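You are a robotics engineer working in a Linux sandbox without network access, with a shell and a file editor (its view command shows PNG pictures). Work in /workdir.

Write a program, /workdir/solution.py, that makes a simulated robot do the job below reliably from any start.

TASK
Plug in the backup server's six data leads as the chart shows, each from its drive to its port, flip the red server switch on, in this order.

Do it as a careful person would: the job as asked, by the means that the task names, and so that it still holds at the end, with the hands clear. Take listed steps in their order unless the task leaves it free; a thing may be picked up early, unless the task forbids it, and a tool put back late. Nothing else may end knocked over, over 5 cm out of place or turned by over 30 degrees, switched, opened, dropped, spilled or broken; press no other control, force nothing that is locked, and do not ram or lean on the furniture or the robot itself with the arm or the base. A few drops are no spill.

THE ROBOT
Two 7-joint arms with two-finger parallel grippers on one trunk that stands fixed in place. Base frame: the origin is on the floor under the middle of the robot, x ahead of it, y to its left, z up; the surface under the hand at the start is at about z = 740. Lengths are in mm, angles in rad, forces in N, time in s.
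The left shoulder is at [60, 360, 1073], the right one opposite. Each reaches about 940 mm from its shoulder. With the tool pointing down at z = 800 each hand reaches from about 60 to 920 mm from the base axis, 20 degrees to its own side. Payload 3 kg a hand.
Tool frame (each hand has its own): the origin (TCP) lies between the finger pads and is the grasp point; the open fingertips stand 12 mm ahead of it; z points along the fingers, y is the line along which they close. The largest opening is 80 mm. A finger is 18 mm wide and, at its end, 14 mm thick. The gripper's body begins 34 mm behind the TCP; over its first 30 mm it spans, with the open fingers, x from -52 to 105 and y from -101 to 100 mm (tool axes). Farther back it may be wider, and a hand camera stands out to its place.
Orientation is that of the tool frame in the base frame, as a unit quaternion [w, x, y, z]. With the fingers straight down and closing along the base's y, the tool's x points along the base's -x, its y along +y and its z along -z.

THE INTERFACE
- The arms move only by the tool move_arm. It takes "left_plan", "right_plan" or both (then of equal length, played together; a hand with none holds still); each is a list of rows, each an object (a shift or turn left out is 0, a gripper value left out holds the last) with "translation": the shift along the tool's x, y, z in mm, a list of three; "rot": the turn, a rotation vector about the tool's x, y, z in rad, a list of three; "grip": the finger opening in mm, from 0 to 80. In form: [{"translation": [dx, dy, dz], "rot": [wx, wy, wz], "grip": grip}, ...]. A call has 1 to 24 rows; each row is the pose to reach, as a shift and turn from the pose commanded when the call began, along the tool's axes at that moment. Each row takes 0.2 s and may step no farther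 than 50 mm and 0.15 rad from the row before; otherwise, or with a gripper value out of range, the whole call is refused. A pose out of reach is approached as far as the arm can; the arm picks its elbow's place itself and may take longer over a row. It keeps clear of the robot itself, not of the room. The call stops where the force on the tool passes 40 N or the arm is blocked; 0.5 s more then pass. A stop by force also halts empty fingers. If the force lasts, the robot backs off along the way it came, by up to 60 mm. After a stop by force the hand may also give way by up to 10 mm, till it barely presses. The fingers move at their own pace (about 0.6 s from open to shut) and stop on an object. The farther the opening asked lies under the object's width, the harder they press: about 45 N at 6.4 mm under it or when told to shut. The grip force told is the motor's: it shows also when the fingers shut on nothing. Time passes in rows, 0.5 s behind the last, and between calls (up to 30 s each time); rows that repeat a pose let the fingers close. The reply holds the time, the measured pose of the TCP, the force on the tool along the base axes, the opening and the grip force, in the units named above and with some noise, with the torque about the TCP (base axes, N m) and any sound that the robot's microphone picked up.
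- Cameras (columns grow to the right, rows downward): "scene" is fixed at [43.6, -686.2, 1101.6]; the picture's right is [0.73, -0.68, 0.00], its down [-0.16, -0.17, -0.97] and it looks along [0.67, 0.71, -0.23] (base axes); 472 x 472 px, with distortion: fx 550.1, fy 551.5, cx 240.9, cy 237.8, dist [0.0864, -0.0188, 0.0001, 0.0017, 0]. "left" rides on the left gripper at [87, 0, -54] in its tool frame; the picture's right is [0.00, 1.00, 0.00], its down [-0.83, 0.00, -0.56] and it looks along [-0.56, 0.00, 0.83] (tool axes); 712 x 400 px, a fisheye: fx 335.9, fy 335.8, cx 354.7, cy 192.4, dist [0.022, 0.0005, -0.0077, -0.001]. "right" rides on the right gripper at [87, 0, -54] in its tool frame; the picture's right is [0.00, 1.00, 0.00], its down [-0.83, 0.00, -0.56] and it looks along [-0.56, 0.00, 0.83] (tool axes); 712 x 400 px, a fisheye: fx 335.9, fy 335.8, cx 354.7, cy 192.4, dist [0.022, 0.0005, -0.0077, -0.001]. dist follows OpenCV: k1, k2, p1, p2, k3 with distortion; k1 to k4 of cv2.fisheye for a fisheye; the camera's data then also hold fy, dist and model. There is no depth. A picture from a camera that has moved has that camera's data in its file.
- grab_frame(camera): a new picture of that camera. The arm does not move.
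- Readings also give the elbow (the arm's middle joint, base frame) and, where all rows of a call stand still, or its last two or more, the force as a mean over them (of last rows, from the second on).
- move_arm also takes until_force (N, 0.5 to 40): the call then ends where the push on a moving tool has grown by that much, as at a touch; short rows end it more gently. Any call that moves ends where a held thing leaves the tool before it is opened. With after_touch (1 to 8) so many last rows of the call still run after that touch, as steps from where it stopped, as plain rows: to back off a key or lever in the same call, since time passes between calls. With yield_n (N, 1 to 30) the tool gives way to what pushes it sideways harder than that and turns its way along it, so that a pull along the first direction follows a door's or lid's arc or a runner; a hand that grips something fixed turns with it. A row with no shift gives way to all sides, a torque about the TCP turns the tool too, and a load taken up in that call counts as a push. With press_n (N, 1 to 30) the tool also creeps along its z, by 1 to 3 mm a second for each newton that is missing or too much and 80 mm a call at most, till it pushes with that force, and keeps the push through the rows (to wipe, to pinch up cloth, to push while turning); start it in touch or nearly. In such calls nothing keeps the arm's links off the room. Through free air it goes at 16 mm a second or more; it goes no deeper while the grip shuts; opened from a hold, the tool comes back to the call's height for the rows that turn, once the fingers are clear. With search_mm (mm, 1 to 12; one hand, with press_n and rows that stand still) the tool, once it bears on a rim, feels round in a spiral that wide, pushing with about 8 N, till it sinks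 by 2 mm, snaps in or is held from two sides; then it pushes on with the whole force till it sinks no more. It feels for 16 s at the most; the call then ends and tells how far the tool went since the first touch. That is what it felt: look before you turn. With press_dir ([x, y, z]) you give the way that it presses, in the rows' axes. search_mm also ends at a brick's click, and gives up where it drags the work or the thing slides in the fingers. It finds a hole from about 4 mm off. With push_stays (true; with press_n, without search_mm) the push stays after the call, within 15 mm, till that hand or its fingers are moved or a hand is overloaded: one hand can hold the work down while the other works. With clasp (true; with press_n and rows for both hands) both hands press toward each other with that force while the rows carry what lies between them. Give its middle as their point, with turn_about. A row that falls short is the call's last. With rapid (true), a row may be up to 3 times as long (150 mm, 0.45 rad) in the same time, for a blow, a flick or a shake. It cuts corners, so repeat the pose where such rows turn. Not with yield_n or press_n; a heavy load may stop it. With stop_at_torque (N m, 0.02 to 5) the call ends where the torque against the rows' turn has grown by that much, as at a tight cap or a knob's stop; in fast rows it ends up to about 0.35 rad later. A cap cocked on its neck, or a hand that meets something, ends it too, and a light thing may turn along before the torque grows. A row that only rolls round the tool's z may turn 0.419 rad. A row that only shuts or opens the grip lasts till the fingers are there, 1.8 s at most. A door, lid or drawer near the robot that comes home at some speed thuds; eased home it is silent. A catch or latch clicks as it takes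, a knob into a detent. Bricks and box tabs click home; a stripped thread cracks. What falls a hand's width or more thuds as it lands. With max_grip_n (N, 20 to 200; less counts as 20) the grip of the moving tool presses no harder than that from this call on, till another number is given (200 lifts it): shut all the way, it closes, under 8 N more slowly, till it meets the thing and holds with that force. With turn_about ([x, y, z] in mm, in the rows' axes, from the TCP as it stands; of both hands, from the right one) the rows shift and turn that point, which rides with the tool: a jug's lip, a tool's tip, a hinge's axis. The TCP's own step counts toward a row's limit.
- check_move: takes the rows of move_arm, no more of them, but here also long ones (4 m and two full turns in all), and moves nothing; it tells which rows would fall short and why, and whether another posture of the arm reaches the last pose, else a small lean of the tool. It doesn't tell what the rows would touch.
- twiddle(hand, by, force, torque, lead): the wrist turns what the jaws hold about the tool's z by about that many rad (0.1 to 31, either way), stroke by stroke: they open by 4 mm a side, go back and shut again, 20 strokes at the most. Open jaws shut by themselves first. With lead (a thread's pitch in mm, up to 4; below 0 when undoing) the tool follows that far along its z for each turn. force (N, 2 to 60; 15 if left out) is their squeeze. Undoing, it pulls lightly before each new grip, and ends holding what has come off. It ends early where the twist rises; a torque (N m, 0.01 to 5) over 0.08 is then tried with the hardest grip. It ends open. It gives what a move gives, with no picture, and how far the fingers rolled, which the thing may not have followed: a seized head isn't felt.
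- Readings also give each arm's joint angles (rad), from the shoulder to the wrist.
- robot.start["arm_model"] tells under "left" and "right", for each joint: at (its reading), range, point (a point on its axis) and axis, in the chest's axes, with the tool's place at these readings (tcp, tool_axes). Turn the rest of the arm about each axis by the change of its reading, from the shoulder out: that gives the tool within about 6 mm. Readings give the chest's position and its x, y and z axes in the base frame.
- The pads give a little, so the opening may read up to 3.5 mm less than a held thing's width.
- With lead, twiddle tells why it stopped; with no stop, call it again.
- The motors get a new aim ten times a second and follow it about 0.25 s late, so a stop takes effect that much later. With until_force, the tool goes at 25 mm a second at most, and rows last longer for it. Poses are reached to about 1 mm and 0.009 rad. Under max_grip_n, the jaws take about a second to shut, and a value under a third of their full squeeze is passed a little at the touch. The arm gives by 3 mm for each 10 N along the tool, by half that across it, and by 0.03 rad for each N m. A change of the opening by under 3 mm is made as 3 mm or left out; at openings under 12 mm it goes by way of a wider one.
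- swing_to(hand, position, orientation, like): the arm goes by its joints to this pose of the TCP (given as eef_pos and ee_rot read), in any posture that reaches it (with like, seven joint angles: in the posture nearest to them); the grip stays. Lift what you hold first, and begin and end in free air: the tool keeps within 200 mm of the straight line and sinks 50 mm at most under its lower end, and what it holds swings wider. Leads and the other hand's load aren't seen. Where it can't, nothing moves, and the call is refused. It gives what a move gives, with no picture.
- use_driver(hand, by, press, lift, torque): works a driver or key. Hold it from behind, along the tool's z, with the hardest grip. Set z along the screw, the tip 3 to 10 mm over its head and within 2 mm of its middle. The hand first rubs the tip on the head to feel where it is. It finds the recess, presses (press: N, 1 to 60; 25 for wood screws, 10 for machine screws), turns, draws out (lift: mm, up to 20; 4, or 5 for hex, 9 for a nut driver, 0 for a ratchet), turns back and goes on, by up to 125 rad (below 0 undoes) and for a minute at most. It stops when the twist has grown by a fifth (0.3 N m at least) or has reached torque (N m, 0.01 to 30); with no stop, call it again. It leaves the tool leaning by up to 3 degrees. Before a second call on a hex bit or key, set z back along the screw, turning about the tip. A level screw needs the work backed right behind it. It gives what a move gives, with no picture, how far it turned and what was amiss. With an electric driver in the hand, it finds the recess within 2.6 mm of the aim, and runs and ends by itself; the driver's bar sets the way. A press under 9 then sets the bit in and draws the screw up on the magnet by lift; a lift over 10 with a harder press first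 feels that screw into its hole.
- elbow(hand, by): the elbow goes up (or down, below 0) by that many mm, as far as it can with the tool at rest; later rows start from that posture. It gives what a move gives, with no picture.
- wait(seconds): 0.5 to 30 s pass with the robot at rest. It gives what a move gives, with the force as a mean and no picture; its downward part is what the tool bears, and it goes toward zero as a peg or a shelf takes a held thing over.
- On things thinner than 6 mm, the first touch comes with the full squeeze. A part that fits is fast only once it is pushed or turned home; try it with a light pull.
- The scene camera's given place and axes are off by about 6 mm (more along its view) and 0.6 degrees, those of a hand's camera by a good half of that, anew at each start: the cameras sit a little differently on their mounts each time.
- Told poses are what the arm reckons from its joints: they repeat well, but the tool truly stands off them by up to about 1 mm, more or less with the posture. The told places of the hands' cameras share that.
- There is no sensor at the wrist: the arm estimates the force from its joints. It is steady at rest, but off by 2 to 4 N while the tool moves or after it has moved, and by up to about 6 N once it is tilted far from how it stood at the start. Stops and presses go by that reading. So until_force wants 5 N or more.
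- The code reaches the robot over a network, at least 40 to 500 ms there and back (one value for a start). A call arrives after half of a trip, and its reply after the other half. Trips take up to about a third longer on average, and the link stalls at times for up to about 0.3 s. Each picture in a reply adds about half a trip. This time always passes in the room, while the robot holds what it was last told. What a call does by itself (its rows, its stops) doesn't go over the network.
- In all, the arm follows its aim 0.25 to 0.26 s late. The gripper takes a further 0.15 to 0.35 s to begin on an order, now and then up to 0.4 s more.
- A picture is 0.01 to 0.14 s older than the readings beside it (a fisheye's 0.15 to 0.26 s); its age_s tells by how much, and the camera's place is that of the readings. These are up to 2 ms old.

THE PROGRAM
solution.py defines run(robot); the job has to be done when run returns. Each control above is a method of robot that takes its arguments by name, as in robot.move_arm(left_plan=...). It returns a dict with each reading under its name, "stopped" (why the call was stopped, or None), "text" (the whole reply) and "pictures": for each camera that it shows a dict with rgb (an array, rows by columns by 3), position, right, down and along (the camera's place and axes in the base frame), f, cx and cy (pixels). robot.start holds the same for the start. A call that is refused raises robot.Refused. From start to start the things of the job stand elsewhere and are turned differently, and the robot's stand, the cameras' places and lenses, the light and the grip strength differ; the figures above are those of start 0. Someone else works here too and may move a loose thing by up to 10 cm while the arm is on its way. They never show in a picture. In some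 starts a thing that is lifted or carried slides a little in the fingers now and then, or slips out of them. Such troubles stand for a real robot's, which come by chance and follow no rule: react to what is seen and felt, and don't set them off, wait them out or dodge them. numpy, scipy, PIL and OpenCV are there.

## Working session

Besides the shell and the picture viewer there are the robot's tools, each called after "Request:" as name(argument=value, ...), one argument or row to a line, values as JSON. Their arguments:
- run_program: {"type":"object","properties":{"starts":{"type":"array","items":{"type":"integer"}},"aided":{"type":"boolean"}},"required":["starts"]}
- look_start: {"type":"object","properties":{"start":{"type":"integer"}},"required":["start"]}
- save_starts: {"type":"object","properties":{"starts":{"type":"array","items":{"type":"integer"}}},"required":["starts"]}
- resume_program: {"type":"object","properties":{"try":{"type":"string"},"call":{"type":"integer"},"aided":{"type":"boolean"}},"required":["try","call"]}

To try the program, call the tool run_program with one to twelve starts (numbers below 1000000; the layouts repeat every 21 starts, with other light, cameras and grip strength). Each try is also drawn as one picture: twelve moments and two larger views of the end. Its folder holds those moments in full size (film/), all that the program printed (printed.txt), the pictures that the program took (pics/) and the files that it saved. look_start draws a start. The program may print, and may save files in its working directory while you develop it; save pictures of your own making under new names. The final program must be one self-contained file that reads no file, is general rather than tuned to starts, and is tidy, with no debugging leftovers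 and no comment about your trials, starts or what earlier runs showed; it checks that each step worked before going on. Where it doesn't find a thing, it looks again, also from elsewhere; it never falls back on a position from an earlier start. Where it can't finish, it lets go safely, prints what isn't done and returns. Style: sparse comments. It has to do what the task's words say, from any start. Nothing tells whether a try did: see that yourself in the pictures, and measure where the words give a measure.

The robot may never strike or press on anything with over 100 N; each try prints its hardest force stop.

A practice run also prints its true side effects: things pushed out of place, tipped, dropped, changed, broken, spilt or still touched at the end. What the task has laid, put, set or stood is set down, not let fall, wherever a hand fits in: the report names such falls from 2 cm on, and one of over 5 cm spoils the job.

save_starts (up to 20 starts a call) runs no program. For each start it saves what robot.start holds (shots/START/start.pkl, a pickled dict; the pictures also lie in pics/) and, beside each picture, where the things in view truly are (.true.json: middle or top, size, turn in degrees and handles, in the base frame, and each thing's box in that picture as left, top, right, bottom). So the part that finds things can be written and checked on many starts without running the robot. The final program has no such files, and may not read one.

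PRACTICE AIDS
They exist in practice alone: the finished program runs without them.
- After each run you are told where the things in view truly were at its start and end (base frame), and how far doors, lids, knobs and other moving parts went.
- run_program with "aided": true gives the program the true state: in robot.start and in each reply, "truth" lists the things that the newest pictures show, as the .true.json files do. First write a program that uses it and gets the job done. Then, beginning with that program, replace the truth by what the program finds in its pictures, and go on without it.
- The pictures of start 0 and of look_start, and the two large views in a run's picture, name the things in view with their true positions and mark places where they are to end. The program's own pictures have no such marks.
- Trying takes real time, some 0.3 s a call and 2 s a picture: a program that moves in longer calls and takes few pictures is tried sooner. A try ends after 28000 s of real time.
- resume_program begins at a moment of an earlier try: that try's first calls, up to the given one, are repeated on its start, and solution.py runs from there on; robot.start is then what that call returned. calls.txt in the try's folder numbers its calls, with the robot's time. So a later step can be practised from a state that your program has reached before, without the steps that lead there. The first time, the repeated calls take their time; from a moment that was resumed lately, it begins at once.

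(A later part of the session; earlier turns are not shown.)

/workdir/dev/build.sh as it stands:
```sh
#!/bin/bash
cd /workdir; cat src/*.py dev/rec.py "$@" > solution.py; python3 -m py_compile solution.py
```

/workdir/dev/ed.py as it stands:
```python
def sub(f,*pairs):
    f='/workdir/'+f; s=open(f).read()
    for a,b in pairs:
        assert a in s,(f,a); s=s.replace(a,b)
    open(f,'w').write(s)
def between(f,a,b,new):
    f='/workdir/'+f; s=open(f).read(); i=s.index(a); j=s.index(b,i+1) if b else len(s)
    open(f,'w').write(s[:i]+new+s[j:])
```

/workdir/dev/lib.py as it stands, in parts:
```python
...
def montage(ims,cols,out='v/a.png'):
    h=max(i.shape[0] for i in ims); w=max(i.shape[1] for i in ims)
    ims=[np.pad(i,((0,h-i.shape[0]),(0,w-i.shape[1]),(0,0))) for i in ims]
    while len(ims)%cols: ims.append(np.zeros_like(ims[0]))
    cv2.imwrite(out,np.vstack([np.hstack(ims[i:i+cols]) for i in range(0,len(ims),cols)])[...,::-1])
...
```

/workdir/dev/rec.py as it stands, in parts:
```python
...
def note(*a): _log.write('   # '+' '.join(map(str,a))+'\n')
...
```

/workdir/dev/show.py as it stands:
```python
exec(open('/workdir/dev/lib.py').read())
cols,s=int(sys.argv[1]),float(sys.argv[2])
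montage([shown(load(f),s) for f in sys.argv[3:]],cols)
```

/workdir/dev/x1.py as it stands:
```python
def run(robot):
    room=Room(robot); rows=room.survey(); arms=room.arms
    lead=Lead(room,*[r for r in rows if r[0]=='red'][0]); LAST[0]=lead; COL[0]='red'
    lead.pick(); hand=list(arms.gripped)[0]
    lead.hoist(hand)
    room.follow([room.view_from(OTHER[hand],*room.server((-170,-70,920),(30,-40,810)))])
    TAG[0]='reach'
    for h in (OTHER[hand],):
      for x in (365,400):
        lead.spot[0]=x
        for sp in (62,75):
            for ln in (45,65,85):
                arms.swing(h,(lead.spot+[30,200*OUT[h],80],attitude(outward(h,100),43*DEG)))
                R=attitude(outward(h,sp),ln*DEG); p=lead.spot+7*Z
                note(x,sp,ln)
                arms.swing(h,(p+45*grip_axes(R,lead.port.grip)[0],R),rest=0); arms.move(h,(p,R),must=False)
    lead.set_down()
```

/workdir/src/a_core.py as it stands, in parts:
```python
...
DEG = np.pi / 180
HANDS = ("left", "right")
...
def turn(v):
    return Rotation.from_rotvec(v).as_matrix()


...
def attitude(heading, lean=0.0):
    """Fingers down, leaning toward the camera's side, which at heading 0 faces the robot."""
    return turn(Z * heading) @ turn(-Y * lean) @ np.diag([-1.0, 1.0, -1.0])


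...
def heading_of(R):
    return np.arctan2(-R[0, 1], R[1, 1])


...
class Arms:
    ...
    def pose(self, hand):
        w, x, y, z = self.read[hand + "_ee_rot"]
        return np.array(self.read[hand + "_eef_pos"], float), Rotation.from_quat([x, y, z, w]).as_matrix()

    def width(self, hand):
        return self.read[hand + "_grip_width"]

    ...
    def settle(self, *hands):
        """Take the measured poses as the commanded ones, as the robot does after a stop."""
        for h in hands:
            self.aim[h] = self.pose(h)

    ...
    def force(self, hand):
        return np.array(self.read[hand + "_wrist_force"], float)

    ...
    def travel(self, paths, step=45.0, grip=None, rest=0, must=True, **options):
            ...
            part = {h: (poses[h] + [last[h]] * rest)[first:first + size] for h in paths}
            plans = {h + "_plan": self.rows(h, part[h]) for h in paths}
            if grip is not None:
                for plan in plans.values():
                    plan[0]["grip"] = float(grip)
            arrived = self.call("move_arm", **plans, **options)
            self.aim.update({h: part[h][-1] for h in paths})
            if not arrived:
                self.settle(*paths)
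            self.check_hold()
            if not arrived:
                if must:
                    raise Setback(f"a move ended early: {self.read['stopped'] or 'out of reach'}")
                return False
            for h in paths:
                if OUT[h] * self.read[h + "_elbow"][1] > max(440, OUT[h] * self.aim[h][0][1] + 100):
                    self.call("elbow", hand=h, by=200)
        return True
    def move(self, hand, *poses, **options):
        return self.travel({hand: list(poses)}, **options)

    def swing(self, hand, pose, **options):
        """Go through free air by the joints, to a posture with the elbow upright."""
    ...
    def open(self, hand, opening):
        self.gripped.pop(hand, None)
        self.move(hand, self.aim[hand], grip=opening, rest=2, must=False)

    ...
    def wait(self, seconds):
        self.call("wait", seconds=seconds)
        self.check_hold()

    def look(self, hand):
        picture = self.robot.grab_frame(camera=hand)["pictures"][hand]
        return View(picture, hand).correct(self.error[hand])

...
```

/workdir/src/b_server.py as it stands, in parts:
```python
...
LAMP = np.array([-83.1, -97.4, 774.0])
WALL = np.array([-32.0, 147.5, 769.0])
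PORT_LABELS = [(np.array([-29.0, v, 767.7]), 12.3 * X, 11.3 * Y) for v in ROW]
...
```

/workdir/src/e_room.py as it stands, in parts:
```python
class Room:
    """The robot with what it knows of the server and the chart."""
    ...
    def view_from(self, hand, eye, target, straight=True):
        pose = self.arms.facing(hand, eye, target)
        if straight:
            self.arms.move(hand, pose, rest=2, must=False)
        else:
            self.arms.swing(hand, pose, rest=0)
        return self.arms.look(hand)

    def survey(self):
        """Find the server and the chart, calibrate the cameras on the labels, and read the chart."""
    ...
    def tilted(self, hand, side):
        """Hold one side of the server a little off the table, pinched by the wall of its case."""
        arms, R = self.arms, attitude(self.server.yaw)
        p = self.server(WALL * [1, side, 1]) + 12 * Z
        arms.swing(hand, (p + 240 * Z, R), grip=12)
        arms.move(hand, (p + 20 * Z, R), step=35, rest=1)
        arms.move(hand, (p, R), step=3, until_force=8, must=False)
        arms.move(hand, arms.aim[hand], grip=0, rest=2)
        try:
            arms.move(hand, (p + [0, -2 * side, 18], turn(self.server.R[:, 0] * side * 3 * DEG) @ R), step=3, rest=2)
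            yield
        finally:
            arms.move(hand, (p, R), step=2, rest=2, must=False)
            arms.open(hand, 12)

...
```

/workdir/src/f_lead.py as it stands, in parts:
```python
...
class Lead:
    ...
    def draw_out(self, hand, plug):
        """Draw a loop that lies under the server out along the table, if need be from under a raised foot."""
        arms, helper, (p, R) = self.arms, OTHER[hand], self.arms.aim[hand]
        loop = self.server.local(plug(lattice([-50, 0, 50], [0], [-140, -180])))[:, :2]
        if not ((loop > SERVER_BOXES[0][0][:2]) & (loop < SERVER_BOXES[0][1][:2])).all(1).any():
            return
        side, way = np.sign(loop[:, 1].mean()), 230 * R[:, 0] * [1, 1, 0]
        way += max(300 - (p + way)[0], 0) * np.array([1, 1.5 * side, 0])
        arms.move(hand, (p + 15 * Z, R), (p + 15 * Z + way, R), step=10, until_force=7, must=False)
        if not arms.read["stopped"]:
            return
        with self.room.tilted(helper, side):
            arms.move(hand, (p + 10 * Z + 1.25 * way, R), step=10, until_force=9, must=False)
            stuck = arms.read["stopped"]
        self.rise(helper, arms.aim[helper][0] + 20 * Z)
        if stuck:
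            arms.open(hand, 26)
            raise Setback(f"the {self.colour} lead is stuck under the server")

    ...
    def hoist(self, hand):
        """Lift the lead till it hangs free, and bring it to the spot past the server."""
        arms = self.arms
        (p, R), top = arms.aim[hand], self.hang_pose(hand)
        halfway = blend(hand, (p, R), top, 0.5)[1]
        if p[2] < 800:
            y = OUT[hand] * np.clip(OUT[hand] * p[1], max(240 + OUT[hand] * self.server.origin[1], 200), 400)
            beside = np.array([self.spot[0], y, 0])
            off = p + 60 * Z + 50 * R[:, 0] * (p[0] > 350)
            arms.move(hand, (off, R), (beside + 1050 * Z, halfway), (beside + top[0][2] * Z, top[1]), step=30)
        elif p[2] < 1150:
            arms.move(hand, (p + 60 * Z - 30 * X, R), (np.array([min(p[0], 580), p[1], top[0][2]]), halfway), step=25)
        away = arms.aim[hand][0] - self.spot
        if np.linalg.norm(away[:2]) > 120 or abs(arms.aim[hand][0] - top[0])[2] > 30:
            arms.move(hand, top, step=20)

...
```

```bash
cd /workdir; for s in 13 10; do grep -E "draw_out|rise" runs/030_start$s/log.txt | sed 's/el\[[^]]*\] q\[[^]]*\]//' | cut -c1-170; done; python3 - <<'E'
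exec(open('/workdir/dev/lib.py').read())
ims=[cv2.imread(f)[:,120:520,::-1] for s in (13,10) for f in sorted(glob.glob(f'runs/030_start{s}/film/*'))[-4:]]
montage(ims,4)
E
```

```text
  52.6 rdraw_out move l p[452 148 770] hd-28 ln0 w15.9 F[0 0 0]  stopped in row 8 (left hand): the force on the tool changed by as much as was asked; the commanded pose n
  55.9 rdraw_out swin r p[ 643   78 1022] hd-2 ln0 w80.1 F[-2  0 -1]  
  58.2 rdraw_out move r p[ 642   79 1021] hd-2 ln0 w11.7 F[-2  0  0]  
  60.3 rdraw_out move r p[643  79 801] hd-2 ln0 w11.7 F[-1  0  1]  
  62.3 rdraw_out move r p[642  79 781] hd-2 ln0 w11.7 F[-1  0  0]  
  63.8 rdraw_out move r p[642  80 782] hd-2 ln0 w3.9 F[0 3 0]  
  66.2 rdraw_out move r p[638  76 785] hd-1 ln2 w3.9 F[ -1   4 -22]  
  68.3 rdraw_out move l p[429 162 769] hd-28 ln0 w15.9 F[-1 -2  0]  stopped in row 4 (left hand): the force on the tool changed by as much as was asked; the commanded pos
  71.2 rdraw_out move r p[637  76 781] hd-1 ln1 w3.9 F[-15 -13  24]  
  73.8 rdraw_out move r p[638  76 781] hd-1 ln1 w12.0 F[0 0 0]  
  86.2 rrise move r p[ 640   81 1056] hd-1 ln1 w12.0 F[-1  0  0]  
  89.0 rrise swin r p[ 470 -420 1070] hd0 ln8 w12.0 F[0 0 1]  
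  90.4 rdraw_out move l p[429 161 770] hd-28 ln0 w26.1 F[-1 -1  0]  
   # SETBACK draw_out the red lead is stuck under the server
  55.8 rdraw_out move l p[386 174 770] hd-20 ln0 w16.1 F[ 4 -4  2]  
  58.9 rdraw_out move l p[347 212 770] hd-20 ln0 w16.1 F[ 1 -2  2]  stopped in row 7 (left hand): the force on the tool changed by as much as was asked; the commanded pos
  61.9 rdraw_out swin r p[ 579   58 1022] hd4 ln0 w80.0 F[ 2  1 -1]  
  64.2 rdraw_out move r p[ 579   59 1022] hd4 ln0 w11.5 F[1 0 0]  
  66.4 rdraw_out move r p[579  59 801] hd4 ln0 w11.5 F[ 1 -1 -1]  
  68.3 rdraw_out move r p[579  59 782] hd4 ln0 w11.5 F[2 0 2]  
  69.7 rdraw_out move r p[579  59 782] hd4 ln0 w3.9 F[2 3 1]  
  72.3 rdraw_out move r p[580  57 800] hd4 ln3 w0.0 F[1 0 1]  stopped in row 9 (right hand): the held thing left the tool; the commanded pose is now the measured one
  72.9 rdraw_out move r p[580  58 799] hd4 ln3 w0.0 F[1 0 2]  stopped in row 1 (right hand): the held thing left the tool; the commanded pose is now the measured one
  74.3 rdraw_out move r p[580  58 799] hd4 ln3 w12.0 F[1 0 2]  
   # SETBACK draw_out a move ended early: stopped in row 9 (right hand): the held thing left the tool; the commanded pose is now the measured one
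```

View /workdir/v/a.png

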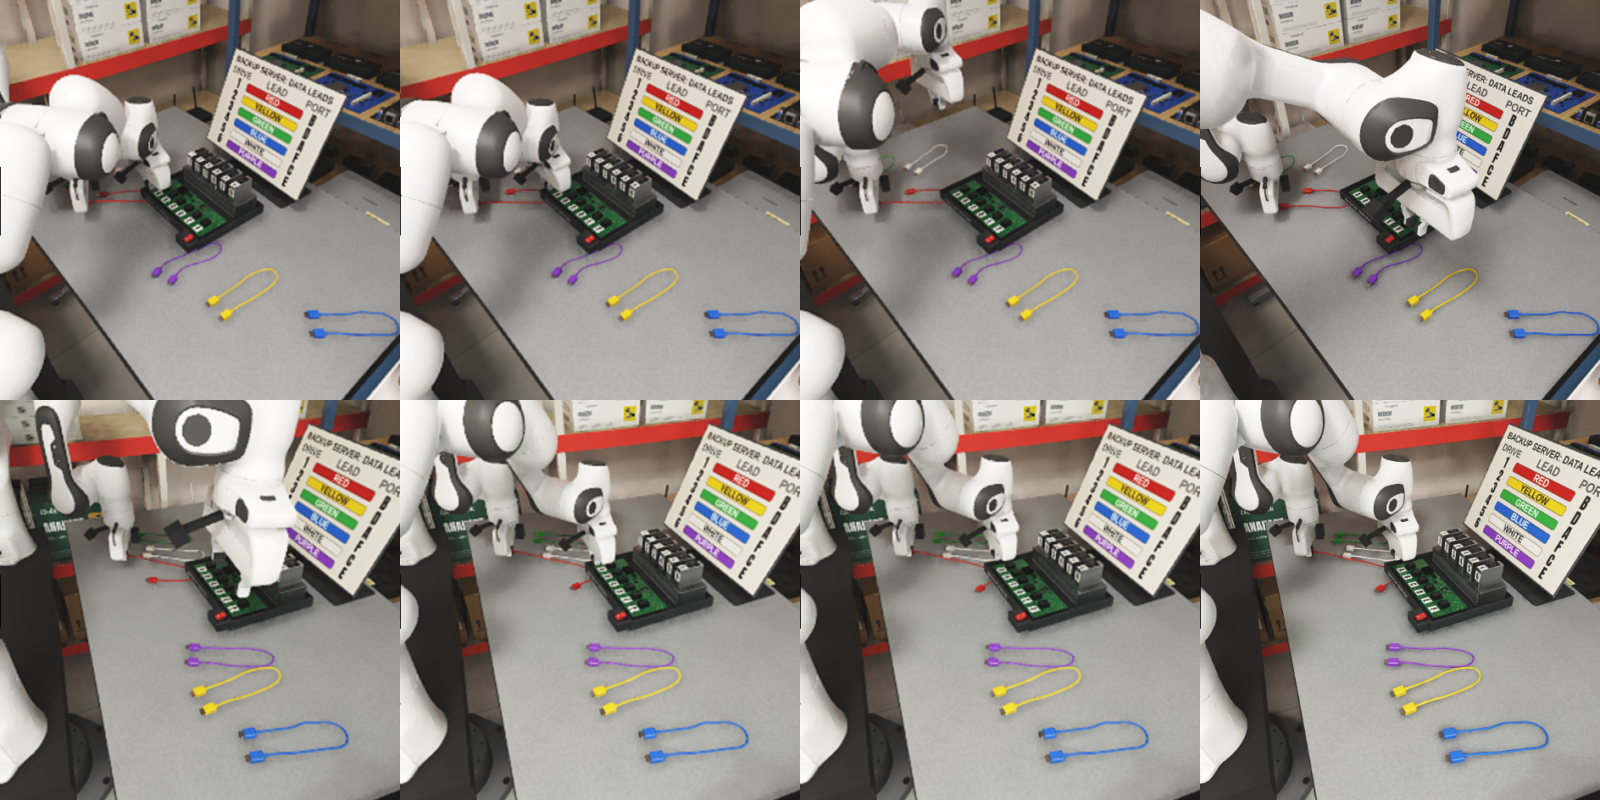

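```bash
cd /workdir; python3 - <<'E'
exec(open('dev/ed.py').read())
sub('src/a_core.py',('                self.settle(*paths)\n','                self.settle(*(HANDS if self.read["stopped"] else paths))\n'))
E
cat > dev/x2.py <<'E'
def run(robot):
    room=Room(robot); rows=room.survey(); arms=room.arms; h='right'; S=room.server
    room.view_from('left',*S((-130,330,830),(-40,140,760)))
    for name,at,hd,deep in (('side',(-48,147.5,781),0,0),('front',(-63.5,132,781),90,0),('deep',(-48,147.5,781),0,1)):
        TAG[0]=name; R=attitude(S.yaw+hd*DEG); p=S(at)
        arms.swing(h,(p+200*Z,R),grip=12); arms.move(h,(p+20*Z,R),step=35,rest=1)
        arms.move(h,(p,R),step=3,until_force=8,must=False); arms.move(h,arms.aim[h],grip=0,rest=2)
        if deep:
            p=arms.pose(h)[0]; arms.move(h,(p,R),grip=6.5,rest=4)
            arms.move(h,(p-10*Z,R),step=1.5,until_force=6,must=False); arms.move(h,arms.aim[h],grip=0,rest=2)
        p=arms.aim[h][0]; note('grasp',arms.read[h+'_grasp_force'])
        for k in range(4,29,4):
            ok=arms.move(h,(p+k*Z,turn(S.R[:,1]*k/230)@R),step=2,rest=2,must=False)
            if not ok: break
        if ok: arms.wait(4); note(arms.pose(h)[0],arms.force(h),arms.width(h))
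        arms.look('left')
        arms.move(h,(p,R),step=3,rest=2,until_force=25,must=False); arms.open(h,12); arms.move(h,(p+200*Z,R))
E
dev/build.sh dev/x2.py
```

```text
(no output)
```

Request:
run_program(
  starts=[13,10],
  aided=true,
)

```text
start 13: the program ran to its end; ended at 134 s after 82 calls; force stops 0; side effects: none; picture: runs/031_start13/film.png
truly, at the start (base frame, mm): red data lead middle [602.0, 91.0, 743.0]; red plug middle [519.0, 163.0, 746.0], turned -119.0 degrees; red plug middle [496.0, 121.0, 746.0], turned -119.0 degrees; yellow data lead middle [623.0, -396.0, 743.0]; yellow plug middle [518.0, -366.0, 746.0], turned -93.0 degrees; yellow plug middle [515.0, -414.0, 746.0], turned -93.0 degrees; green data lead middle [537.0, 353.0, 743.0]; green plug middle [433.0, 321.0, 746.0], turned -60.0 degrees; green plug middle [456.0, 279.0, 746.0], turned -60.0 degrees; blue data lead middle [739.0, -629.0, 743.0]; blue plug middle [670.0, -543.0, 746.0], turned -128.0 degrees; blue plug middle [640.0, -581.0, 746.0], turned -128.0 degrees; white data lead middle [718.0, 298.0, 743.0]; white plug middle [609.0, 287.0, 746.0], turned -72.0 degrees; white plug middle [624.0, 242.0, 746.0], turned -72.0 degrees; purple data lead middle [578.0, -228.0, 743.0]
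truly, at the end (base frame, mm): red data lead middle [601.0, 91.0, 743.0]; red plug middle [519.0, 163.0, 746.0], turned -119.0 degrees; red plug middle [496.0, 121.0, 746.0], turned -119.0 degrees; yellow data lead middle [623.0, -396.0, 743.0]; yellow plug middle [518.0, -366.0, 746.0], turned -93.0 degrees; yellow plug middle [515.0, -414.0, 746.0], turned -93.0 degrees; green data lead middle [537.0, 353.0, 743.0]; green plug middle [433.0, 321.0, 746.0], turned -60.0 degrees; green plug middle [456.0, 279.0, 746.0], turned -60.0 degrees; blue data lead middle [739.0, -629.0, 743.0]; blue plug middle [670.0, -543.0, 746.0], turned -128.0 degrees; blue plug middle [640.0, -581.0, 746.0], turned -128.0 degrees; white data lead middle [718.0, 298.0, 743.0]; white plug middle [609.0, 287.0, 746.0], turned -72.0 degrees; white plug middle [624.0, 242.0, 746.0], turned -72.0 degrees; purple data lead middle [578.0, -229.0, 743.0]

start 10: the program crashed; ended at 69 s after 45 calls; force stops 0; side effects: none; picture: runs/031_start10/film.png
truly, at the start (base frame, mm): red data lead middle [553.0, 37.0, 743.0]; red plug middle [463.0, 99.0, 746.0], turned -110.0 degrees; red plug middle [445.0, 55.0, 746.0], turned -113.0 degrees; yellow data lead middle [542.0, -405.0, 743.0]; yellow plug middle [433.0, -392.0, 746.0], turned -84.0 degrees; yellow plug middle [438.0, -440.0, 746.0], turned -84.0 degrees; green data lead middle [558.0, 262.0, 743.0]; green plug middle [469.0, 326.0, 746.0], turned -113.0 degrees; green plug middle [450.0, 281.0, 746.0], turned -113.0 degrees; blue data lead middle [591.0, -560.0, 743.0]; blue plug middle [490.0, -518.0, 746.0], turned -100.0 degrees; blue plug middle [482.0, -565.0, 746.0], turned -100.0 degrees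; white data lead middle [563.0, 152.0, 743.0]; white plug middle [478.0, 220.0, 746.0], turned -116.0 degrees; white plug middle [457.0, 177.0, 746.0], turned -116.0 degrees; purple data lead middle [556.0, -328.0, 743.0]
truly, at the end (base frame, mm): red data lead middle [553.0, 37.0, 743.0]; red plug middle [463.0, 99.0, 746.0], turned -110.0 degrees; red plug middle [445.0, 55.0, 746.0], turned -113.0 degrees; yellow data lead middle [542.0, -405.0, 743.0]; yellow plug middle [433.0, -392.0, 746.0], turned -84.0 degrees; yellow plug middle [438.0, -440.0, 746.0], turned -84.0 degrees; green data lead middle [558.0, 262.0, 743.0]; green plug middle [469.0, 326.0, 746.0], turned -113.0 degrees; green plug middle [450.0, 281.0, 746.0], turned -113.0 degrees; blue data lead middle [591.0, -560.0, 743.0]; blue plug middle [490.0, -518.0, 746.0], turned -100.0 degrees; blue plug middle [482.0, -565.0, 746.0], turned -100.0 degrees; white data lead middle [563.0, 152.0, 743.0]; white plug middle [478.0, 220.0, 746.0], turned -116.0 degrees; white plug middle [457.0, 177.0, 746.0], turned -116.0 degrees; purple data lead middle [556.0, -328.0, 743.0]
Traceback (most recent call last):
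  File "solution.py", line 1555, in run
    arms.move(h,(p,R),step=3,rest=2,until_force=25,must=False); arms.open(h,12); arms.move(h,(p+200*Z,R))
                                                                                 ~~~~~~~~~^^^^^^^^^^^^^^^
  File "solution.py", line 266, in move
    return self.travel({hand: list(poses)}, **options)
           ~~~~~~~~~~~^^^^^^^^^^^^^^^^^^^^^^^^^^^^^^^^
  File "solution.py", line 258, in travel
    raise Setback(f"a move ended early: {self.read['stopped'] or 'out of reach'}")
<run_path>.Setback: a move ended early: out of reach
```

```bash
cd /workdir; for s in 13 10; do grep -E "side|front|deep|#" runs/031_start$s/log.txt | sed 's/el\[[^]]*\] q\[[^]]*\]//' | cut -c1-190; done; python3 dev/show.py 2 1.0 runs/031_start13/*{side,front,deep}.pk runs/031_start10/*side.pk
```

```text
  39.6 side swin r p[627  79 982] hd-2 ln0 w80.1 F[0 0 0]  
  41.7 side move r p[627  80 981] hd-2 ln0 w12.3 F[0 0 1]  
  43.6 side move r p[627  80 801] hd-2 ln0 w12.3 F[0 1 1]  
  45.4 side move r p[628  79 794] hd-2 ln1 w12.3 F[0 0 2]  stopped in row 6 (right hand): the force on the tool changed by as much as was asked (hand on the other arm); the commanded pose no
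  46.7 side move r p[628  79 794] hd-2 ln0 w0.0 F[-1 -2  3]  
   # grasp 29.2
  48.2 side move r p[627  80 798] hd-2 ln1 w0.0 F[-1  0  0]  
  49.8 side move r p[627  80 802] hd-2 ln2 w0.0 F[-2  0  0]  
  51.3 side move r p[627  80 806] hd-2 ln3 w0.0 F[-1  0  0]  
  52.9 side move r p[627  80 810] hd-2 ln4 w0.0 F[-1 -1  0]  
  54.4 side move r p[627  80 814] hd-2 ln5 w0.0 F[-1 -1  0]  
  56.0 side move r p[627  80 818] hd-2 ln6 w0.0 F[-1  0 -1]  
  57.5 side move r p[627  80 822] hd-2 ln7 w0.0 F[-1 -1 -1]  
  62.1 side wait 
   # [626.7  80.2 822. ] [-0.6 -1.2 -0.7] 0.0
  65.1 side move r p[627  80 795] hd-2 ln0 w0.0 F[-1 -2  4]  
  66.5 side move r p[628  80 796] hd-2 ln0 w12.0 F[-2 -2  3]  
  68.0 side move r p[626  83 995] hd-2 ln1 w12.0 F[-1  0  0]  
  70.9 front swin r p[611  64 981] hd88 ln0 w12.0 F[ 0 -1  0]  
  71.7 front move r p[611  64 982] hd88 ln0 w12.0 F[ 0 -1  0]  
  73.6 front move r p[611  65 801] hd88 ln0 w12.0 F[0 0 2]  
  75.6 front move r p[611  65 782] hd88 ln0 w12.0 F[0 0 1]  
  77.1 front move r p[612  65 782] hd88 ln0 w3.9 F[2 0 1]  
   # grasp 39.8
  78.7 front move r p[612  65 782] hd88 ln1 w3.9 F[ 6  2 -7]  
  80.2 front move r p[611  64 782] hd88 ln2 w3.9 F[  7   1 -14]  
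  81.8 front move r p[610  63 782] hd88 ln3 w3.9 F[  5   0 -19]  
  83.3 front move r p[609  62 786] hd88 ln4 w3.9 F[  4   0 -20]  
  84.8 front move r p[611  61 796] hd88 ln5 w3.9 F[  4  -2 -20]  
  86.4 front move r p[611  61 800] hd88 ln6 w3.9 F[  6  -3 -22]  
  87.9 front move r p[612  61 804] hd89 ln7 w3.9 F[  7  -4 -21]  
  92.5 front wait 
   # [611.6  60.6 804.1] [  6.8  -3.6 -21.2] 3.9
  95.5 front move r p[608  62 785] hd88 ln1 w3.9 F[ -9 -10  -3]  
  97.8 front move r p[608  62 786] hd89 ln1 w12.0 F[-2  1 -1]  
  99.3 front move r p[611  65 981] hd88 ln0 w12.0 F[ 0  0 -2]  
 102.1 deep swin r p[627  80 982] hd-2 ln0 w12.0 F[-1  0  1]  
 102.9 deep move r p[628  80 982] hd-2 ln0 w12.0 F[-1  0  1]  
 104.8 deep move r p[627  80 801] hd-2 ln0 w12.0 F[1 1 1]  
 107.1 deep move r p[628  79 788] hd-2 ln1 w12.0 F[-1 -2  0]  stopped in row 7 (right hand): the force on the tool changed by as much as was asked (hand on the other arm); the commanded pose
 108.6 deep move r p[627  80 788] hd-2 ln0 w0.0 F[ 0 -1  3]  
 110.2 deep move r p[626  79 789] hd-3 ln0 w6.0 F[-1 -3  3]  
 111.5 deep move r p[626  80 788] hd-3 ln0 w6.0 F[-1 -1  1]  stopped in row 4 (right hand): the force on the tool changed by as much as was asked (hand on the other arm); the commanded pose 
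 113.1 deep move r p[626  80 788] hd-3 ln0 w0.0 F[-1 -2  1]  
   # grasp 30.7
 114.7 deep move r p[626  80 792] hd-2 ln2 w0.0 F[0 0 0]  
 116.2 deep move r p[626  80 796] hd-2 ln2 w0.0 F[0 0 0]  
 117.8 deep move r p[626  80 800] hd-2 ln3 w0.0 F[-1  0  0]  
 119.3 deep move r p[626  80 804] hd-2 ln4 w0.0 F[-1  0  0]  
 120.8 deep move r p[626  80 808] hd-2 ln5 w0.0 F[-1 -1 -1]  
 122.4 deep move r p[626  80 812] hd-2 ln6 w0.0 F[0 0 1]  
 124.0 deep move r p[626  81 816] hd-2 ln7 w0.0 F[0 0 1]  
 128.5 deep wait 
   # [626.   80.7 815.7] [ 0.  -0.2  1.4] 0.0
 131.5 deep move r p[626  80 789] hd-2 ln1 w0.0 F[-1  0  4]  
 132.9 deep move r p[626  80 789] hd-2 ln0 w12.0 F[-1 -1  3]  
 134.4 deep move r p[626  83 988] hd-2 ln1 w12.0 F[-1  0  1]  
  38.9 side swin r p[ 470 -350 1070] hd0 ln8 w80.0 F[1 1 1]  
  41.7 side move r p[559  38 986] hd4 ln1 w12.2 F[ 0 -1  0]  right hand out of reach, approached as far as the arm can: row 10 (row 10: the arm would meet the other arm; short by 21.0 mm and
  43.7 side move r p[564  58 802] hd4 ln0 w12.2 F[ 0 -1  2]  
  45.6 side move r p[565  57 782] hd4 ln1 w12.2 F[ 1 -3  4]  
  47.2 side move r p[565  58 781] hd4 ln0 w3.9 F[6 1 2]  
   # grasp 36.4
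  48.8 side move r p[565  58 782] hd4 ln1 w3.9 F[ 8  3 -7]  
  50.3 side move r p[563  56 781] hd4 ln2 w3.9 F[  7   1 -13]  
  51.9 side move r p[562  55 783] hd4 ln3 w3.9 F[  3  -3 -21]  
  53.4 side move r p[563  55 787] hd5 ln4 w3.9 F[  5  -4 -23]  
  55.0 side move r p[563  55 791] hd5 ln5 w3.9 F[  5  -5 -23]  
  56.5 side move r p[564  55 796] hd5 ln6 w3.9 F[  6  -5 -22]  
  58.1 side move r p[565  55 800] hd5 ln7 w3.9 F[  9  -2 -23]  
  62.6 side wait 
   # [564.9  54.8 800.4] [  8.7  -1.5 -22.4] 3.9
  65.7 side move r p[563  56 783] hd4 ln1 w3.9 F[ -9 -11   4]  
  67.2 side move r p[565  58 784] hd4 ln1 w12.0 F[-2 -5  1]  
  68.8 side move r p[564  58 949] hd4 ln0 w12.0 F[ 1 -2  0]  right hand out of reach, approached as far as the arm can: row 5 (row 5: the arm would meet the other arm; short by 32.0 mm and 0
```

View /workdir/v/a.png

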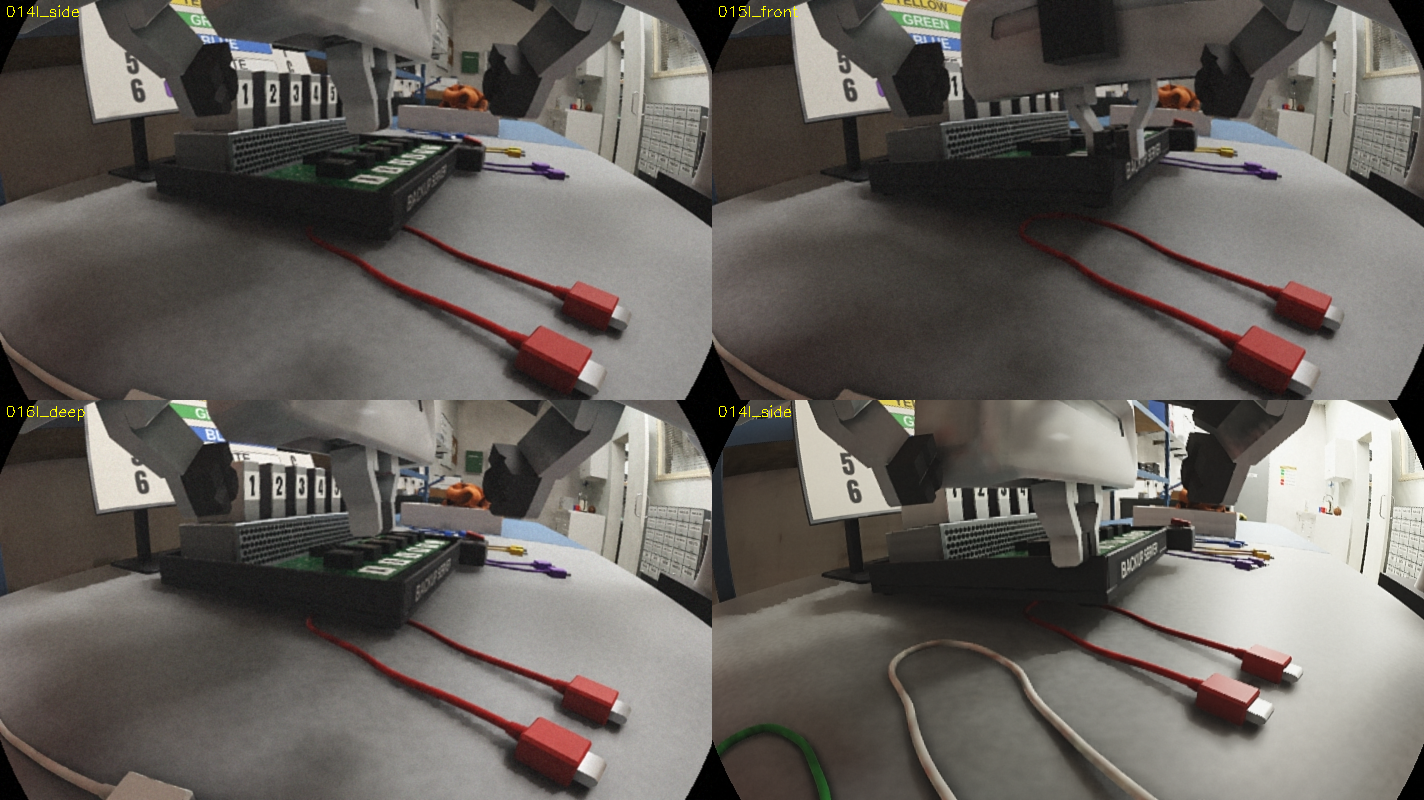

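```bash
cd /workdir; python3 - <<'E'
exec(open('dev/ed.py').read())
sub('src/b_server.py',('WALL = np.array([-32.0,','WALL = np.array([-43.0,'))
sub('src/e_room.py',('"""Hold one side of the server a little off the table, pinched by the wall of its case."""','"""Hold the server\'s front a little off the table, pinched by a side wall of its case."""'),
('(p + [0, -2 * side, 18], turn(self.server.R[:, 0] * side * 3 * DEG) @ R), step=3, rest=2)','(p + [4, 0, 25], attitude(self.server.yaw, -4 * DEG)), step=2, rest=2, must=False)'))
sub('src/f_lead.py',('(p + 10 * Z + 1.25 * way, R)','(p + 8 * Z + 1.2 * way, R)'))
E
python3 - <<'E'
exec(open('/workdir/dev/lib.py').read())
print(turn(Y*0.07)@attitude(0), attitude(0,-0.07))
E
dev/build.sh dev/x1.py
```

```text
[[-1.    0.   -0.07]
 [ 0.    1.    0.  ]
 [ 0.07  0.   -1.  ]] [[-1.    0.   -0.07]
 [ 0.    1.    0.  ]
 [ 0.07  0.   -1.  ]]
```

Request:
run_program(
  starts=[13,10],
  aided=true,
)

```text
start 13: the program crashed; ended at 100 s after 53 calls; force stops 0; side effects: nas red lead b is still touched; picture: runs/032_start13/film.png
truly, at the start (base frame, mm): red data lead middle [602.0, 91.0, 743.0]; red plug middle [519.0, 163.0, 746.0], turned -119.0 degrees; red plug middle [496.0, 121.0, 746.0], turned -119.0 degrees; yellow data lead middle [623.0, -396.0, 743.0]; yellow plug middle [518.0, -366.0, 746.0], turned -93.0 degrees; yellow plug middle [515.0, -414.0, 746.0], turned -93.0 degrees; green data lead middle [537.0, 353.0, 743.0]; green plug middle [433.0, 321.0, 746.0], turned -60.0 degrees; green plug middle [456.0, 279.0, 746.0], turned -60.0 degrees; blue data lead middle [739.0, -629.0, 743.0]; blue plug middle [670.0, -543.0, 746.0], turned -128.0 degrees; blue plug middle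 [640.0, -581.0, 746.0], turned -128.0 degrees; white data lead middle [718.0, 298.0, 743.0]; white plug middle [609.0, 287.0, 746.0], turned -72.0 degrees; white plug middle [624.0, 242.0, 746.0], turned -72.0 degrees; purple data lead middle [578.0, -228.0, 743.0]
truly, at the end (base frame, mm): red data lead middle [400.0, 183.0, 798.0]; red plug middle [539.0, 219.0, 750.0], turned 116.0 degrees; red plug middle [309.0, 264.0, 890.0], turned -128.0 degrees; yellow data lead middle [623.0, -396.0, 743.0]; yellow plug middle [518.0, -366.0, 746.0], turned -93.0 degrees; yellow plug middle [515.0, -414.0, 746.0], turned -93.0 degrees; green data lead middle [537.0, 353.0, 743.0]; green plug middle [433.0, 321.0, 746.0], turned -60.0 degrees; green plug middle [456.0, 279.0, 746.0], turned -60.0 degrees; blue data lead middle [739.0, -629.0, 743.0]; blue plug middle [670.0, -543.0, 746.0], turned -128.0 degrees; blue plug middle [640.0, -581.0, 746.0], turned -128.0 degrees; white data lead middle [718.0, 298.0, 743.0]; white plug middle [609.0, 287.0, 746.0], turned -72.0 degrees; white plug middle [624.0, 242.0, 746.0], turned -72.0 degrees; purple data lead middle [578.0, -229.0, 743.0]
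Traceback (most recent call last):
  File "solution.py", line 1543, in run
    lead.hoist(hand)
    ~~~~~~~~~~^^^^^^
  File "solution.py", line 1492, in g
    r=f(self,*a,**k)
  File "solution.py", line 1085, in hoist
    arms.move(hand, (off, R), (beside + 1050 * Z, halfway), (beside + top[0][2] * Z, top[1]), step=30)
    ~~~~~~~~~^^^^^^^^^^^^^^^^^^^^^^^^^^^^^^^^^^^^^^^^^^^^^^^^^^^^^^^^^^^^^^^^^^^^^^^^^^^^^^^^^^^^^^^^^
  File "solution.py", line 266, in move
    return self.travel({hand: list(poses)}, **options)
           ~~~~~~~~~~~^^^^^^^^^^^^^^^^^^^^^^^^^^^^^^^^
  File "solution.py", line 258, in travel
    raise Setback(f"a move ended early: {self.read['stopped'] or 'out of reach'}")
<run_path>.Setback: a move ended early: out of reach

start 10: the program crashed; ended at 99 s after 53 calls; force stops 0; side effects: nas red lead a is still touched; picture: runs/032_start10/film.png
truly, at the start (base frame, mm): red data lead middle [553.0, 37.0, 743.0]; red plug middle [463.0, 99.0, 746.0], turned -110.0 degrees; red plug middle [445.0, 55.0, 746.0], turned -113.0 degrees; yellow data lead middle [542.0, -405.0, 743.0]; yellow plug middle [433.0, -392.0, 746.0], turned -84.0 degrees; yellow plug middle [438.0, -440.0, 746.0], turned -84.0 degrees; green data lead middle [558.0, 262.0, 743.0]; green plug middle [469.0, 326.0, 746.0], turned -113.0 degrees; green plug middle [450.0, 281.0, 746.0], turned -113.0 degrees; blue data lead middle [591.0, -560.0, 743.0]; blue plug middle [490.0, -518.0, 746.0], turned -100.0 degrees; blue plug middle [482.0, -565.0, 746.0], turned -100.0 degrees; white data lead middle [563.0, 152.0, 743.0]; white plug middle [478.0, 220.0, 746.0], turned -116.0 degrees; white plug middle [457.0, 177.0, 746.0], turned -116.0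 degrees; purple data lead middle [556.0, -328.0, 743.0]
truly, at the end (base frame, mm): red data lead middle [427.0, 188.0, 798.0]; red plug middle [312.0, 292.0, 891.0], turned -122.0 degrees; red plug middle [471.0, 27.0, 749.0], turned 5.0 degrees; yellow data lead middle [542.0, -405.0, 743.0]; yellow plug middle [433.0, -392.0, 746.0], turned -84.0 degrees; yellow plug middle [438.0, -440.0, 746.0], turned -84.0 degrees; green data lead middle [558.0, 262.0, 743.0]; green plug middle [469.0, 326.0, 746.0], turned -113.0 degrees; green plug middle [450.0, 281.0, 746.0], turned -113.0 degrees; blue data lead middle [591.0, -560.0, 743.0]; blue plug middle [490.0, -518.0, 746.0], turned -100.0 degrees; blue plug middle [482.0, -565.0, 746.0], turned -100.0 degrees; white data lead middle [563.0, 153.0, 743.0]; white plug middle [478.0, 220.0, 746.0], turned -116.0 degrees; white plug middle [457.0, 181.0, 746.0], turned -117.0 degrees; purple data lead middle [556.0, -328.0, 743.0]
Traceback (most recent call last):
  File "solution.py", line 1543, in run
    lead.hoist(hand)
    ~~~~~~~~~~^^^^^^
  File "solution.py", line 1492, in g
    r=f(self,*a,**k)
  File "solution.py", line 1085, in hoist
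    arms.move(hand, (off, R), (beside + 1050 * Z, halfway), (beside + top[0][2] * Z, top[1]), step=30)
    ~~~~~~~~~^^^^^^^^^^^^^^^^^^^^^^^^^^^^^^^^^^^^^^^^^^^^^^^^^^^^^^^^^^^^^^^^^^^^^^^^^^^^^^^^^^^^^^^^^
  File "solution.py", line 266, in move
    return self.travel({hand: list(poses)}, **options)
           ~~~~~~~~~~~^^^^^^^^^^^^^^^^^^^^^^^^^^^^^^^^
  File "solution.py", line 258, in travel
    raise Setback(f"a move ended early: {self.read['stopped'] or 'out of reach'}")
<run_path>.Setback: a move ended early: out of reach
```

```bash
cd /workdir; for s in 13 10; do grep -E "draw_out|rise|hoist" runs/032_start$s/log.txt | sed 's/el\[[^]]*\]//' | cut -c1-290; done
```

```text
  50.1 rdraw_out move l p[457 144 771] hd-28 ln0 w15.9 F[ 1 -2  0]  q[ 0.4  0.4  0.   2.5 -0.1  0.2  0.1] stopped in row 8 (left hand): the force on the tool changed by as much as was asked; the commanded pose now lies on the row's line, as far along as the tool got
  53.2 rdraw_out swin r p[ 633   78 1022] hd-2 ln0 w80.1 F[ 0  0 -2]  q[ 0.7  0.6 -0.1  1.3  0.1  1.2  0.7] 
  55.4 rdraw_out move r p[ 632   79 1021] hd-2 ln0 w11.7 F[ 0  0 -2]  q[ 0.7  0.6 -0.1  1.3  0.1  1.2  0.7] 
  58.1 rdraw_out move r p[632  79 801] hd-2 ln0 w11.7 F[-1 -1  1]  q[ 0.4  0.9  0.3  1.4 -0.3  0.9  0.9] 
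  60.1 rdraw_out move r p[632  79 781] hd-2 ln0 w11.7 F[-2  0  1]  q[ 0.4  1.   0.3  1.4 -0.4  0.8  0.9] 
  61.6 rdraw_out move r p[632  80 782] hd-2 ln0 w3.9 F[-1  4  1]  q[ 0.4  1.   0.3  1.4 -0.4  0.8  0.9] 
  65.2 rdraw_out move r p[633  78 800] hd-2 ln5 w3.9 F[ -1   3 -20]  q[ 0.4  1.   0.4  1.4 -0.3  1.   0.8] 
  70.5 rdraw_out move l p[354 207 767] hd-28 ln0 w15.9 F[ 0 -2  0]  q[ 0.5  0.3 -0.   2.9 -0.1  0.   0.1] 
  76.8 rdraw_out move l p[260 264 763] hd-28 ln0 w15.9 F[ 0 -1  0]  q[ 0.8  0.3  0.   2.9  2.  -0.  -1.7] 
  80.3 rdraw_out move r p[632  80 784] hd-2 ln0 w3.9 F[ -5  -1 -14]  q[ 0.4  1.   0.3  1.4 -0.4  0.8  0.9] 
  82.5 rdraw_out move r p[632  80 784] hd-2 ln0 w12.0 F[-1  0  0]  q[ 0.4  1.   0.3  1.4 -0.4  0.8  0.9] 
  94.8 rrise move r p[ 632   79 1070] hd-2 ln0 w12.0 F[-1  0 -1]  q[ 0.4  0.6  0.4  1.2 -0.2  1.3  0.8] 
  97.4 rrise swin r p[ 470 -420 1070] hd0 ln8 w12.0 F[-2  1  0]  q[-0.1 -0.3 -0.   2.4 -0.   1.2 -0.1] 
 100.1 rhoist move l p[308 264 899] hd-38 ln0 w15.9 F[ 0 -1  0]  q[-1.2  0.2  1.6  2.6  2.9 -0.6 -3.1] left hand out of reach, approached as far as the arm can: row 7 (row 7: joint 5, 6 at its end (1 is at the shoulder); short by 29.0 mm and 0.052 rad)
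   # SETBACK hoist a move ended early: out of reach
  53.4 rdraw_out move l p[385 175 769] hd-21 ln0 w16.1 F[ 3 -2  0]  q[ 0.5  0.3  0.   2.8 -0.   0.1  0.2] 
  56.3 rdraw_out move l p[352 208 770] hd-21 ln0 w16.1 F[ 1 -1  2]  q[ 0.5  0.2  0.   2.9 -0.   0.   0.1] stopped in row 6 (left hand): the force on the tool changed by as much as was asked; the commanded pose now lies on the row's line, as far along as the tool got
  58.6 rdraw_out swin r p[ 568   59 1021] hd4 ln0 w80.0 F[ 1 -1  1]  q[ 0.7  0.4 -0.   1.7  0.   1.1  0.6] 
  60.2 rdraw_out move r p[ 568   58 1021] hd4 ln0 w11.5 F[ 0 -1  1]  q[ 0.7  0.4 -0.   1.7  0.   1.1  0.6] 
  62.4 rdraw_out move r p[568  58 801] hd4 ln0 w11.5 F[-1  0  0]  q[ 0.7  0.7 -0.   1.8  0.   0.7  0.6] 
  64.3 rdraw_out move r p[568  58 781] hd4 ln0 w11.5 F[ 0 -1  2]  q[ 0.7  0.8 -0.   1.8  0.   0.6  0.6] 
  65.7 rdraw_out move r p[568  59 781] hd4 ln0 w3.9 F[0 1 2]  q[ 0.7  0.8 -0.   1.8  0.   0.6  0.6] 
  69.4 rdraw_out move r p[572  57 805] hd4 ln4 w3.9 F[  0  -1 -20]  q[0.7 0.7 0.  1.7 0.  0.8 0.6] 
  75.8 rdraw_out move l p[267 291 764] hd-21 ln0 w16.1 F[ 2 -1  2]  q[ 0.6  0.3  0.   2.9  2.1 -0.  -1.8] 
  79.3 rdraw_out move r p[568  59 783] hd4 ln0 w3.9 F[  1  -3 -12]  q[ 0.7  0.7 -0.   1.8  0.   0.6  0.6] 
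  81.5 rdraw_out move r p[568  59 784] hd4 ln0 w12.0 F[ 2 -2  2]  q[ 0.7  0.7 -0.   1.8  0.   0.6  0.6] 
  93.8 rrise move r p[ 568   58 1070] hd4 ln0 w12.0 F[ 1 -3  2]  q[ 0.7  0.3  0.   1.6 -0.   1.2  0.6] 
  96.8 rrise swin r p[ 471 -436 1070] hd0 ln8 w12.0 F[1 0 1]  q[-0.2 -0.3 -0.   2.4 -0.   1.2 -0.2] 
  99.3 rhoist move l p[313 290 901] hd-33 ln0 w16.1 F[0 1 0]  q[-1.4  0.2  1.7  2.6  2.9 -0.6 -3.1] left hand out of reach, approached as far as the arm can: row 7 (row 7: joint 5, 6 at its end (1 is at the shoulder); short by 28.0 mm and 0.07 rad)
   # SETBACK hoist a move ended early: out of reach
```

```bash
cd /workdir; python3 - <<'E'
exec(open('dev/ed.py').read())
sub('src/e_room.py',('            arms.move(hand, (p, R), step=2, rest=2, must=False)\n            arms.open(hand, 12)','            arms.move(hand, (p - 3 * Z, R), step=2, rest=2, must=False)\n            arms.open(hand, 12)'))
between('src/f_lead.py','        side, way = np.sign','            stuck = arms','''        side, goal = np.sign(loop[:, 1].mean()), p + 240 * R[:, 0] * [1, 1, 0] + 11 * Z
        goal += max(320 - goal[0], 0) * np.array([1, 1.5 * side, 0])
        leaning = attitude(heading_of(R), -20 * DEG)
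        arms.move(hand, (p + 15 * Z, R), (goal, leaning), step=15, until_force=7, must=False)
        if not arms.read["stopped"]:
            return
        with self.room.tilted(helper, side):
            arms.move(hand, (goal, leaning), step=15, until_force=9, must=False)
''')
sub('src/f_lead.py',('''off = p + 60 * Z + 50 * R[:, 0] * (p[0] > 350)
            arms.move(hand, (off, R),''','''off = p + 60 * Z + 50 * R[:, 0] * (p[0] > 380)
            arms.move(hand, (off, R),'''))
E
dev/build.sh dev/x1.py
```

```text
(no output)
```

Request:
run_program(
  starts=[13,10],
  aided=true,
)

```text
start 13: the program ran to its end; ended at 239 s after 112 calls; force stops 0; side effects: none; picture: runs/033_start13/film.png
truly, at the start (base frame, mm): red data lead middle [602.0, 91.0, 743.0]; red plug middle [519.0, 163.0, 746.0], turned -119.0 degrees; red plug middle [496.0, 121.0, 746.0], turned -119.0 degrees; yellow data lead middle [623.0, -396.0, 743.0]; yellow plug middle [518.0, -366.0, 746.0], turned -93.0 degrees; yellow plug middle [515.0, -414.0, 746.0], turned -93.0 degrees; green data lead middle [537.0, 353.0, 743.0]; green plug middle [433.0, 321.0, 746.0], turned -60.0 degrees; green plug middle [456.0, 279.0, 746.0], turned -60.0 degrees; blue data lead middle [739.0, -629.0, 743.0]; blue plug middle [670.0, -543.0, 746.0], turned -128.0 degrees; blue plug middle [640.0, -581.0, 746.0], turned -128.0 degrees; white data lead middle [718.0, 298.0, 743.0]; white plug middle [609.0, 287.0, 746.0], turned -72.0 degrees; white plug middle [624.0, 242.0, 746.0], turned -72.0 degrees; purple data lead middle [578.0, -228.0, 743.0]
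truly, at the end (base frame, mm): red data lead middle [624.0, 30.0, 776.0]; red plug middle [522.0, 61.0, 751.0], turned -85.0 degrees; red plug middle [530.0, 24.0, 750.0], turned -108.0 degrees; yellow data lead middle [623.0, -396.0, 743.0]; yellow plug middle [518.0, -366.0, 746.0], turned -93.0 degrees; yellow plug middle [515.0, -414.0, 746.0], turned -93.0 degrees; green data lead middle [537.0, 353.0, 743.0]; green plug middle [433.0, 321.0, 746.0], turned -60.0 degrees; green plug middle [456.0, 279.0, 746.0], turned -60.0 degrees; blue data lead middle [739.0, -629.0, 743.0]; blue plug middle [670.0, -543.0, 746.0], turned -128.0 degrees; blue plug middle [640.0, -581.0, 746.0], turned -128.0 degrees; white data lead middle [718.0, 298.0, 743.0]; white plug middle [609.0, 287.0, 746.0], turned -72.0 degrees; white plug middle [624.0, 242.0, 746.0], turned -72.0 degrees; purple data lead middle [578.0, -229.0, 743.0]

start 10: the program ran to its end; ended at 229 s after 111 calls; force stops 0; side effects: none; picture: runs/033_start10/film.png
truly, at the start (base frame, mm): red data lead middle [553.0, 37.0, 743.0]; red plug middle [463.0, 99.0, 746.0], turned -110.0 degrees; red plug middle [445.0, 55.0, 746.0], turned -113.0 degrees; yellow data lead middle [542.0, -405.0, 743.0]; yellow plug middle [433.0, -392.0, 746.0], turned -84.0 degrees; yellow plug middle [438.0, -440.0, 746.0], turned -84.0 degrees; green data lead middle [558.0, 262.0, 743.0]; green plug middle [469.0, 326.0, 746.0], turned -113.0 degrees; green plug middle [450.0, 281.0, 746.0], turned -113.0 degrees; blue data lead middle [591.0, -560.0, 743.0]; blue plug middle [490.0, -518.0, 746.0], turned -100.0 degrees; blue plug middle [482.0, -565.0, 746.0], turned -100.0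 degrees; white data lead middle [563.0, 152.0, 743.0]; white plug middle [478.0, 220.0, 746.0], turned -116.0 degrees; white plug middle [457.0, 177.0, 746.0], turned -116.0 degrees; purple data lead middle [556.0, -328.0, 743.0]
truly, at the end (base frame, mm): red data lead middle [569.0, 86.0, 762.0]; red plug middle [471.0, 49.0, 750.0], turned -43.0 degrees; red plug middle [492.0, 27.0, 752.0], turned -76.0 degrees; yellow data lead middle [542.0, -405.0, 743.0]; yellow plug middle [433.0, -392.0, 746.0], turned -84.0 degrees; yellow plug middle [438.0, -440.0, 746.0], turned -84.0 degrees; green data lead middle [558.0, 262.0, 743.0]; green plug middle [469.0, 326.0, 746.0], turned -113.0 degrees; green plug middle [450.0, 281.0, 746.0], turned -113.0 degrees; blue data lead middle [591.0, -560.0, 743.0]; blue plug middle [490.0, -518.0, 746.0], turned -100.0 degrees; blue plug middle [482.0, -565.0, 746.0], turned -100.0 degrees; white data lead middle [562.0, 158.0, 743.0]; white plug middle [478.0, 220.0, 746.0], turned -116.0 degrees; white plug middle [465.0, 207.0, 746.0], turned -127.0 degrees; purple data lead middle [556.0, -328.0, 743.0]
```

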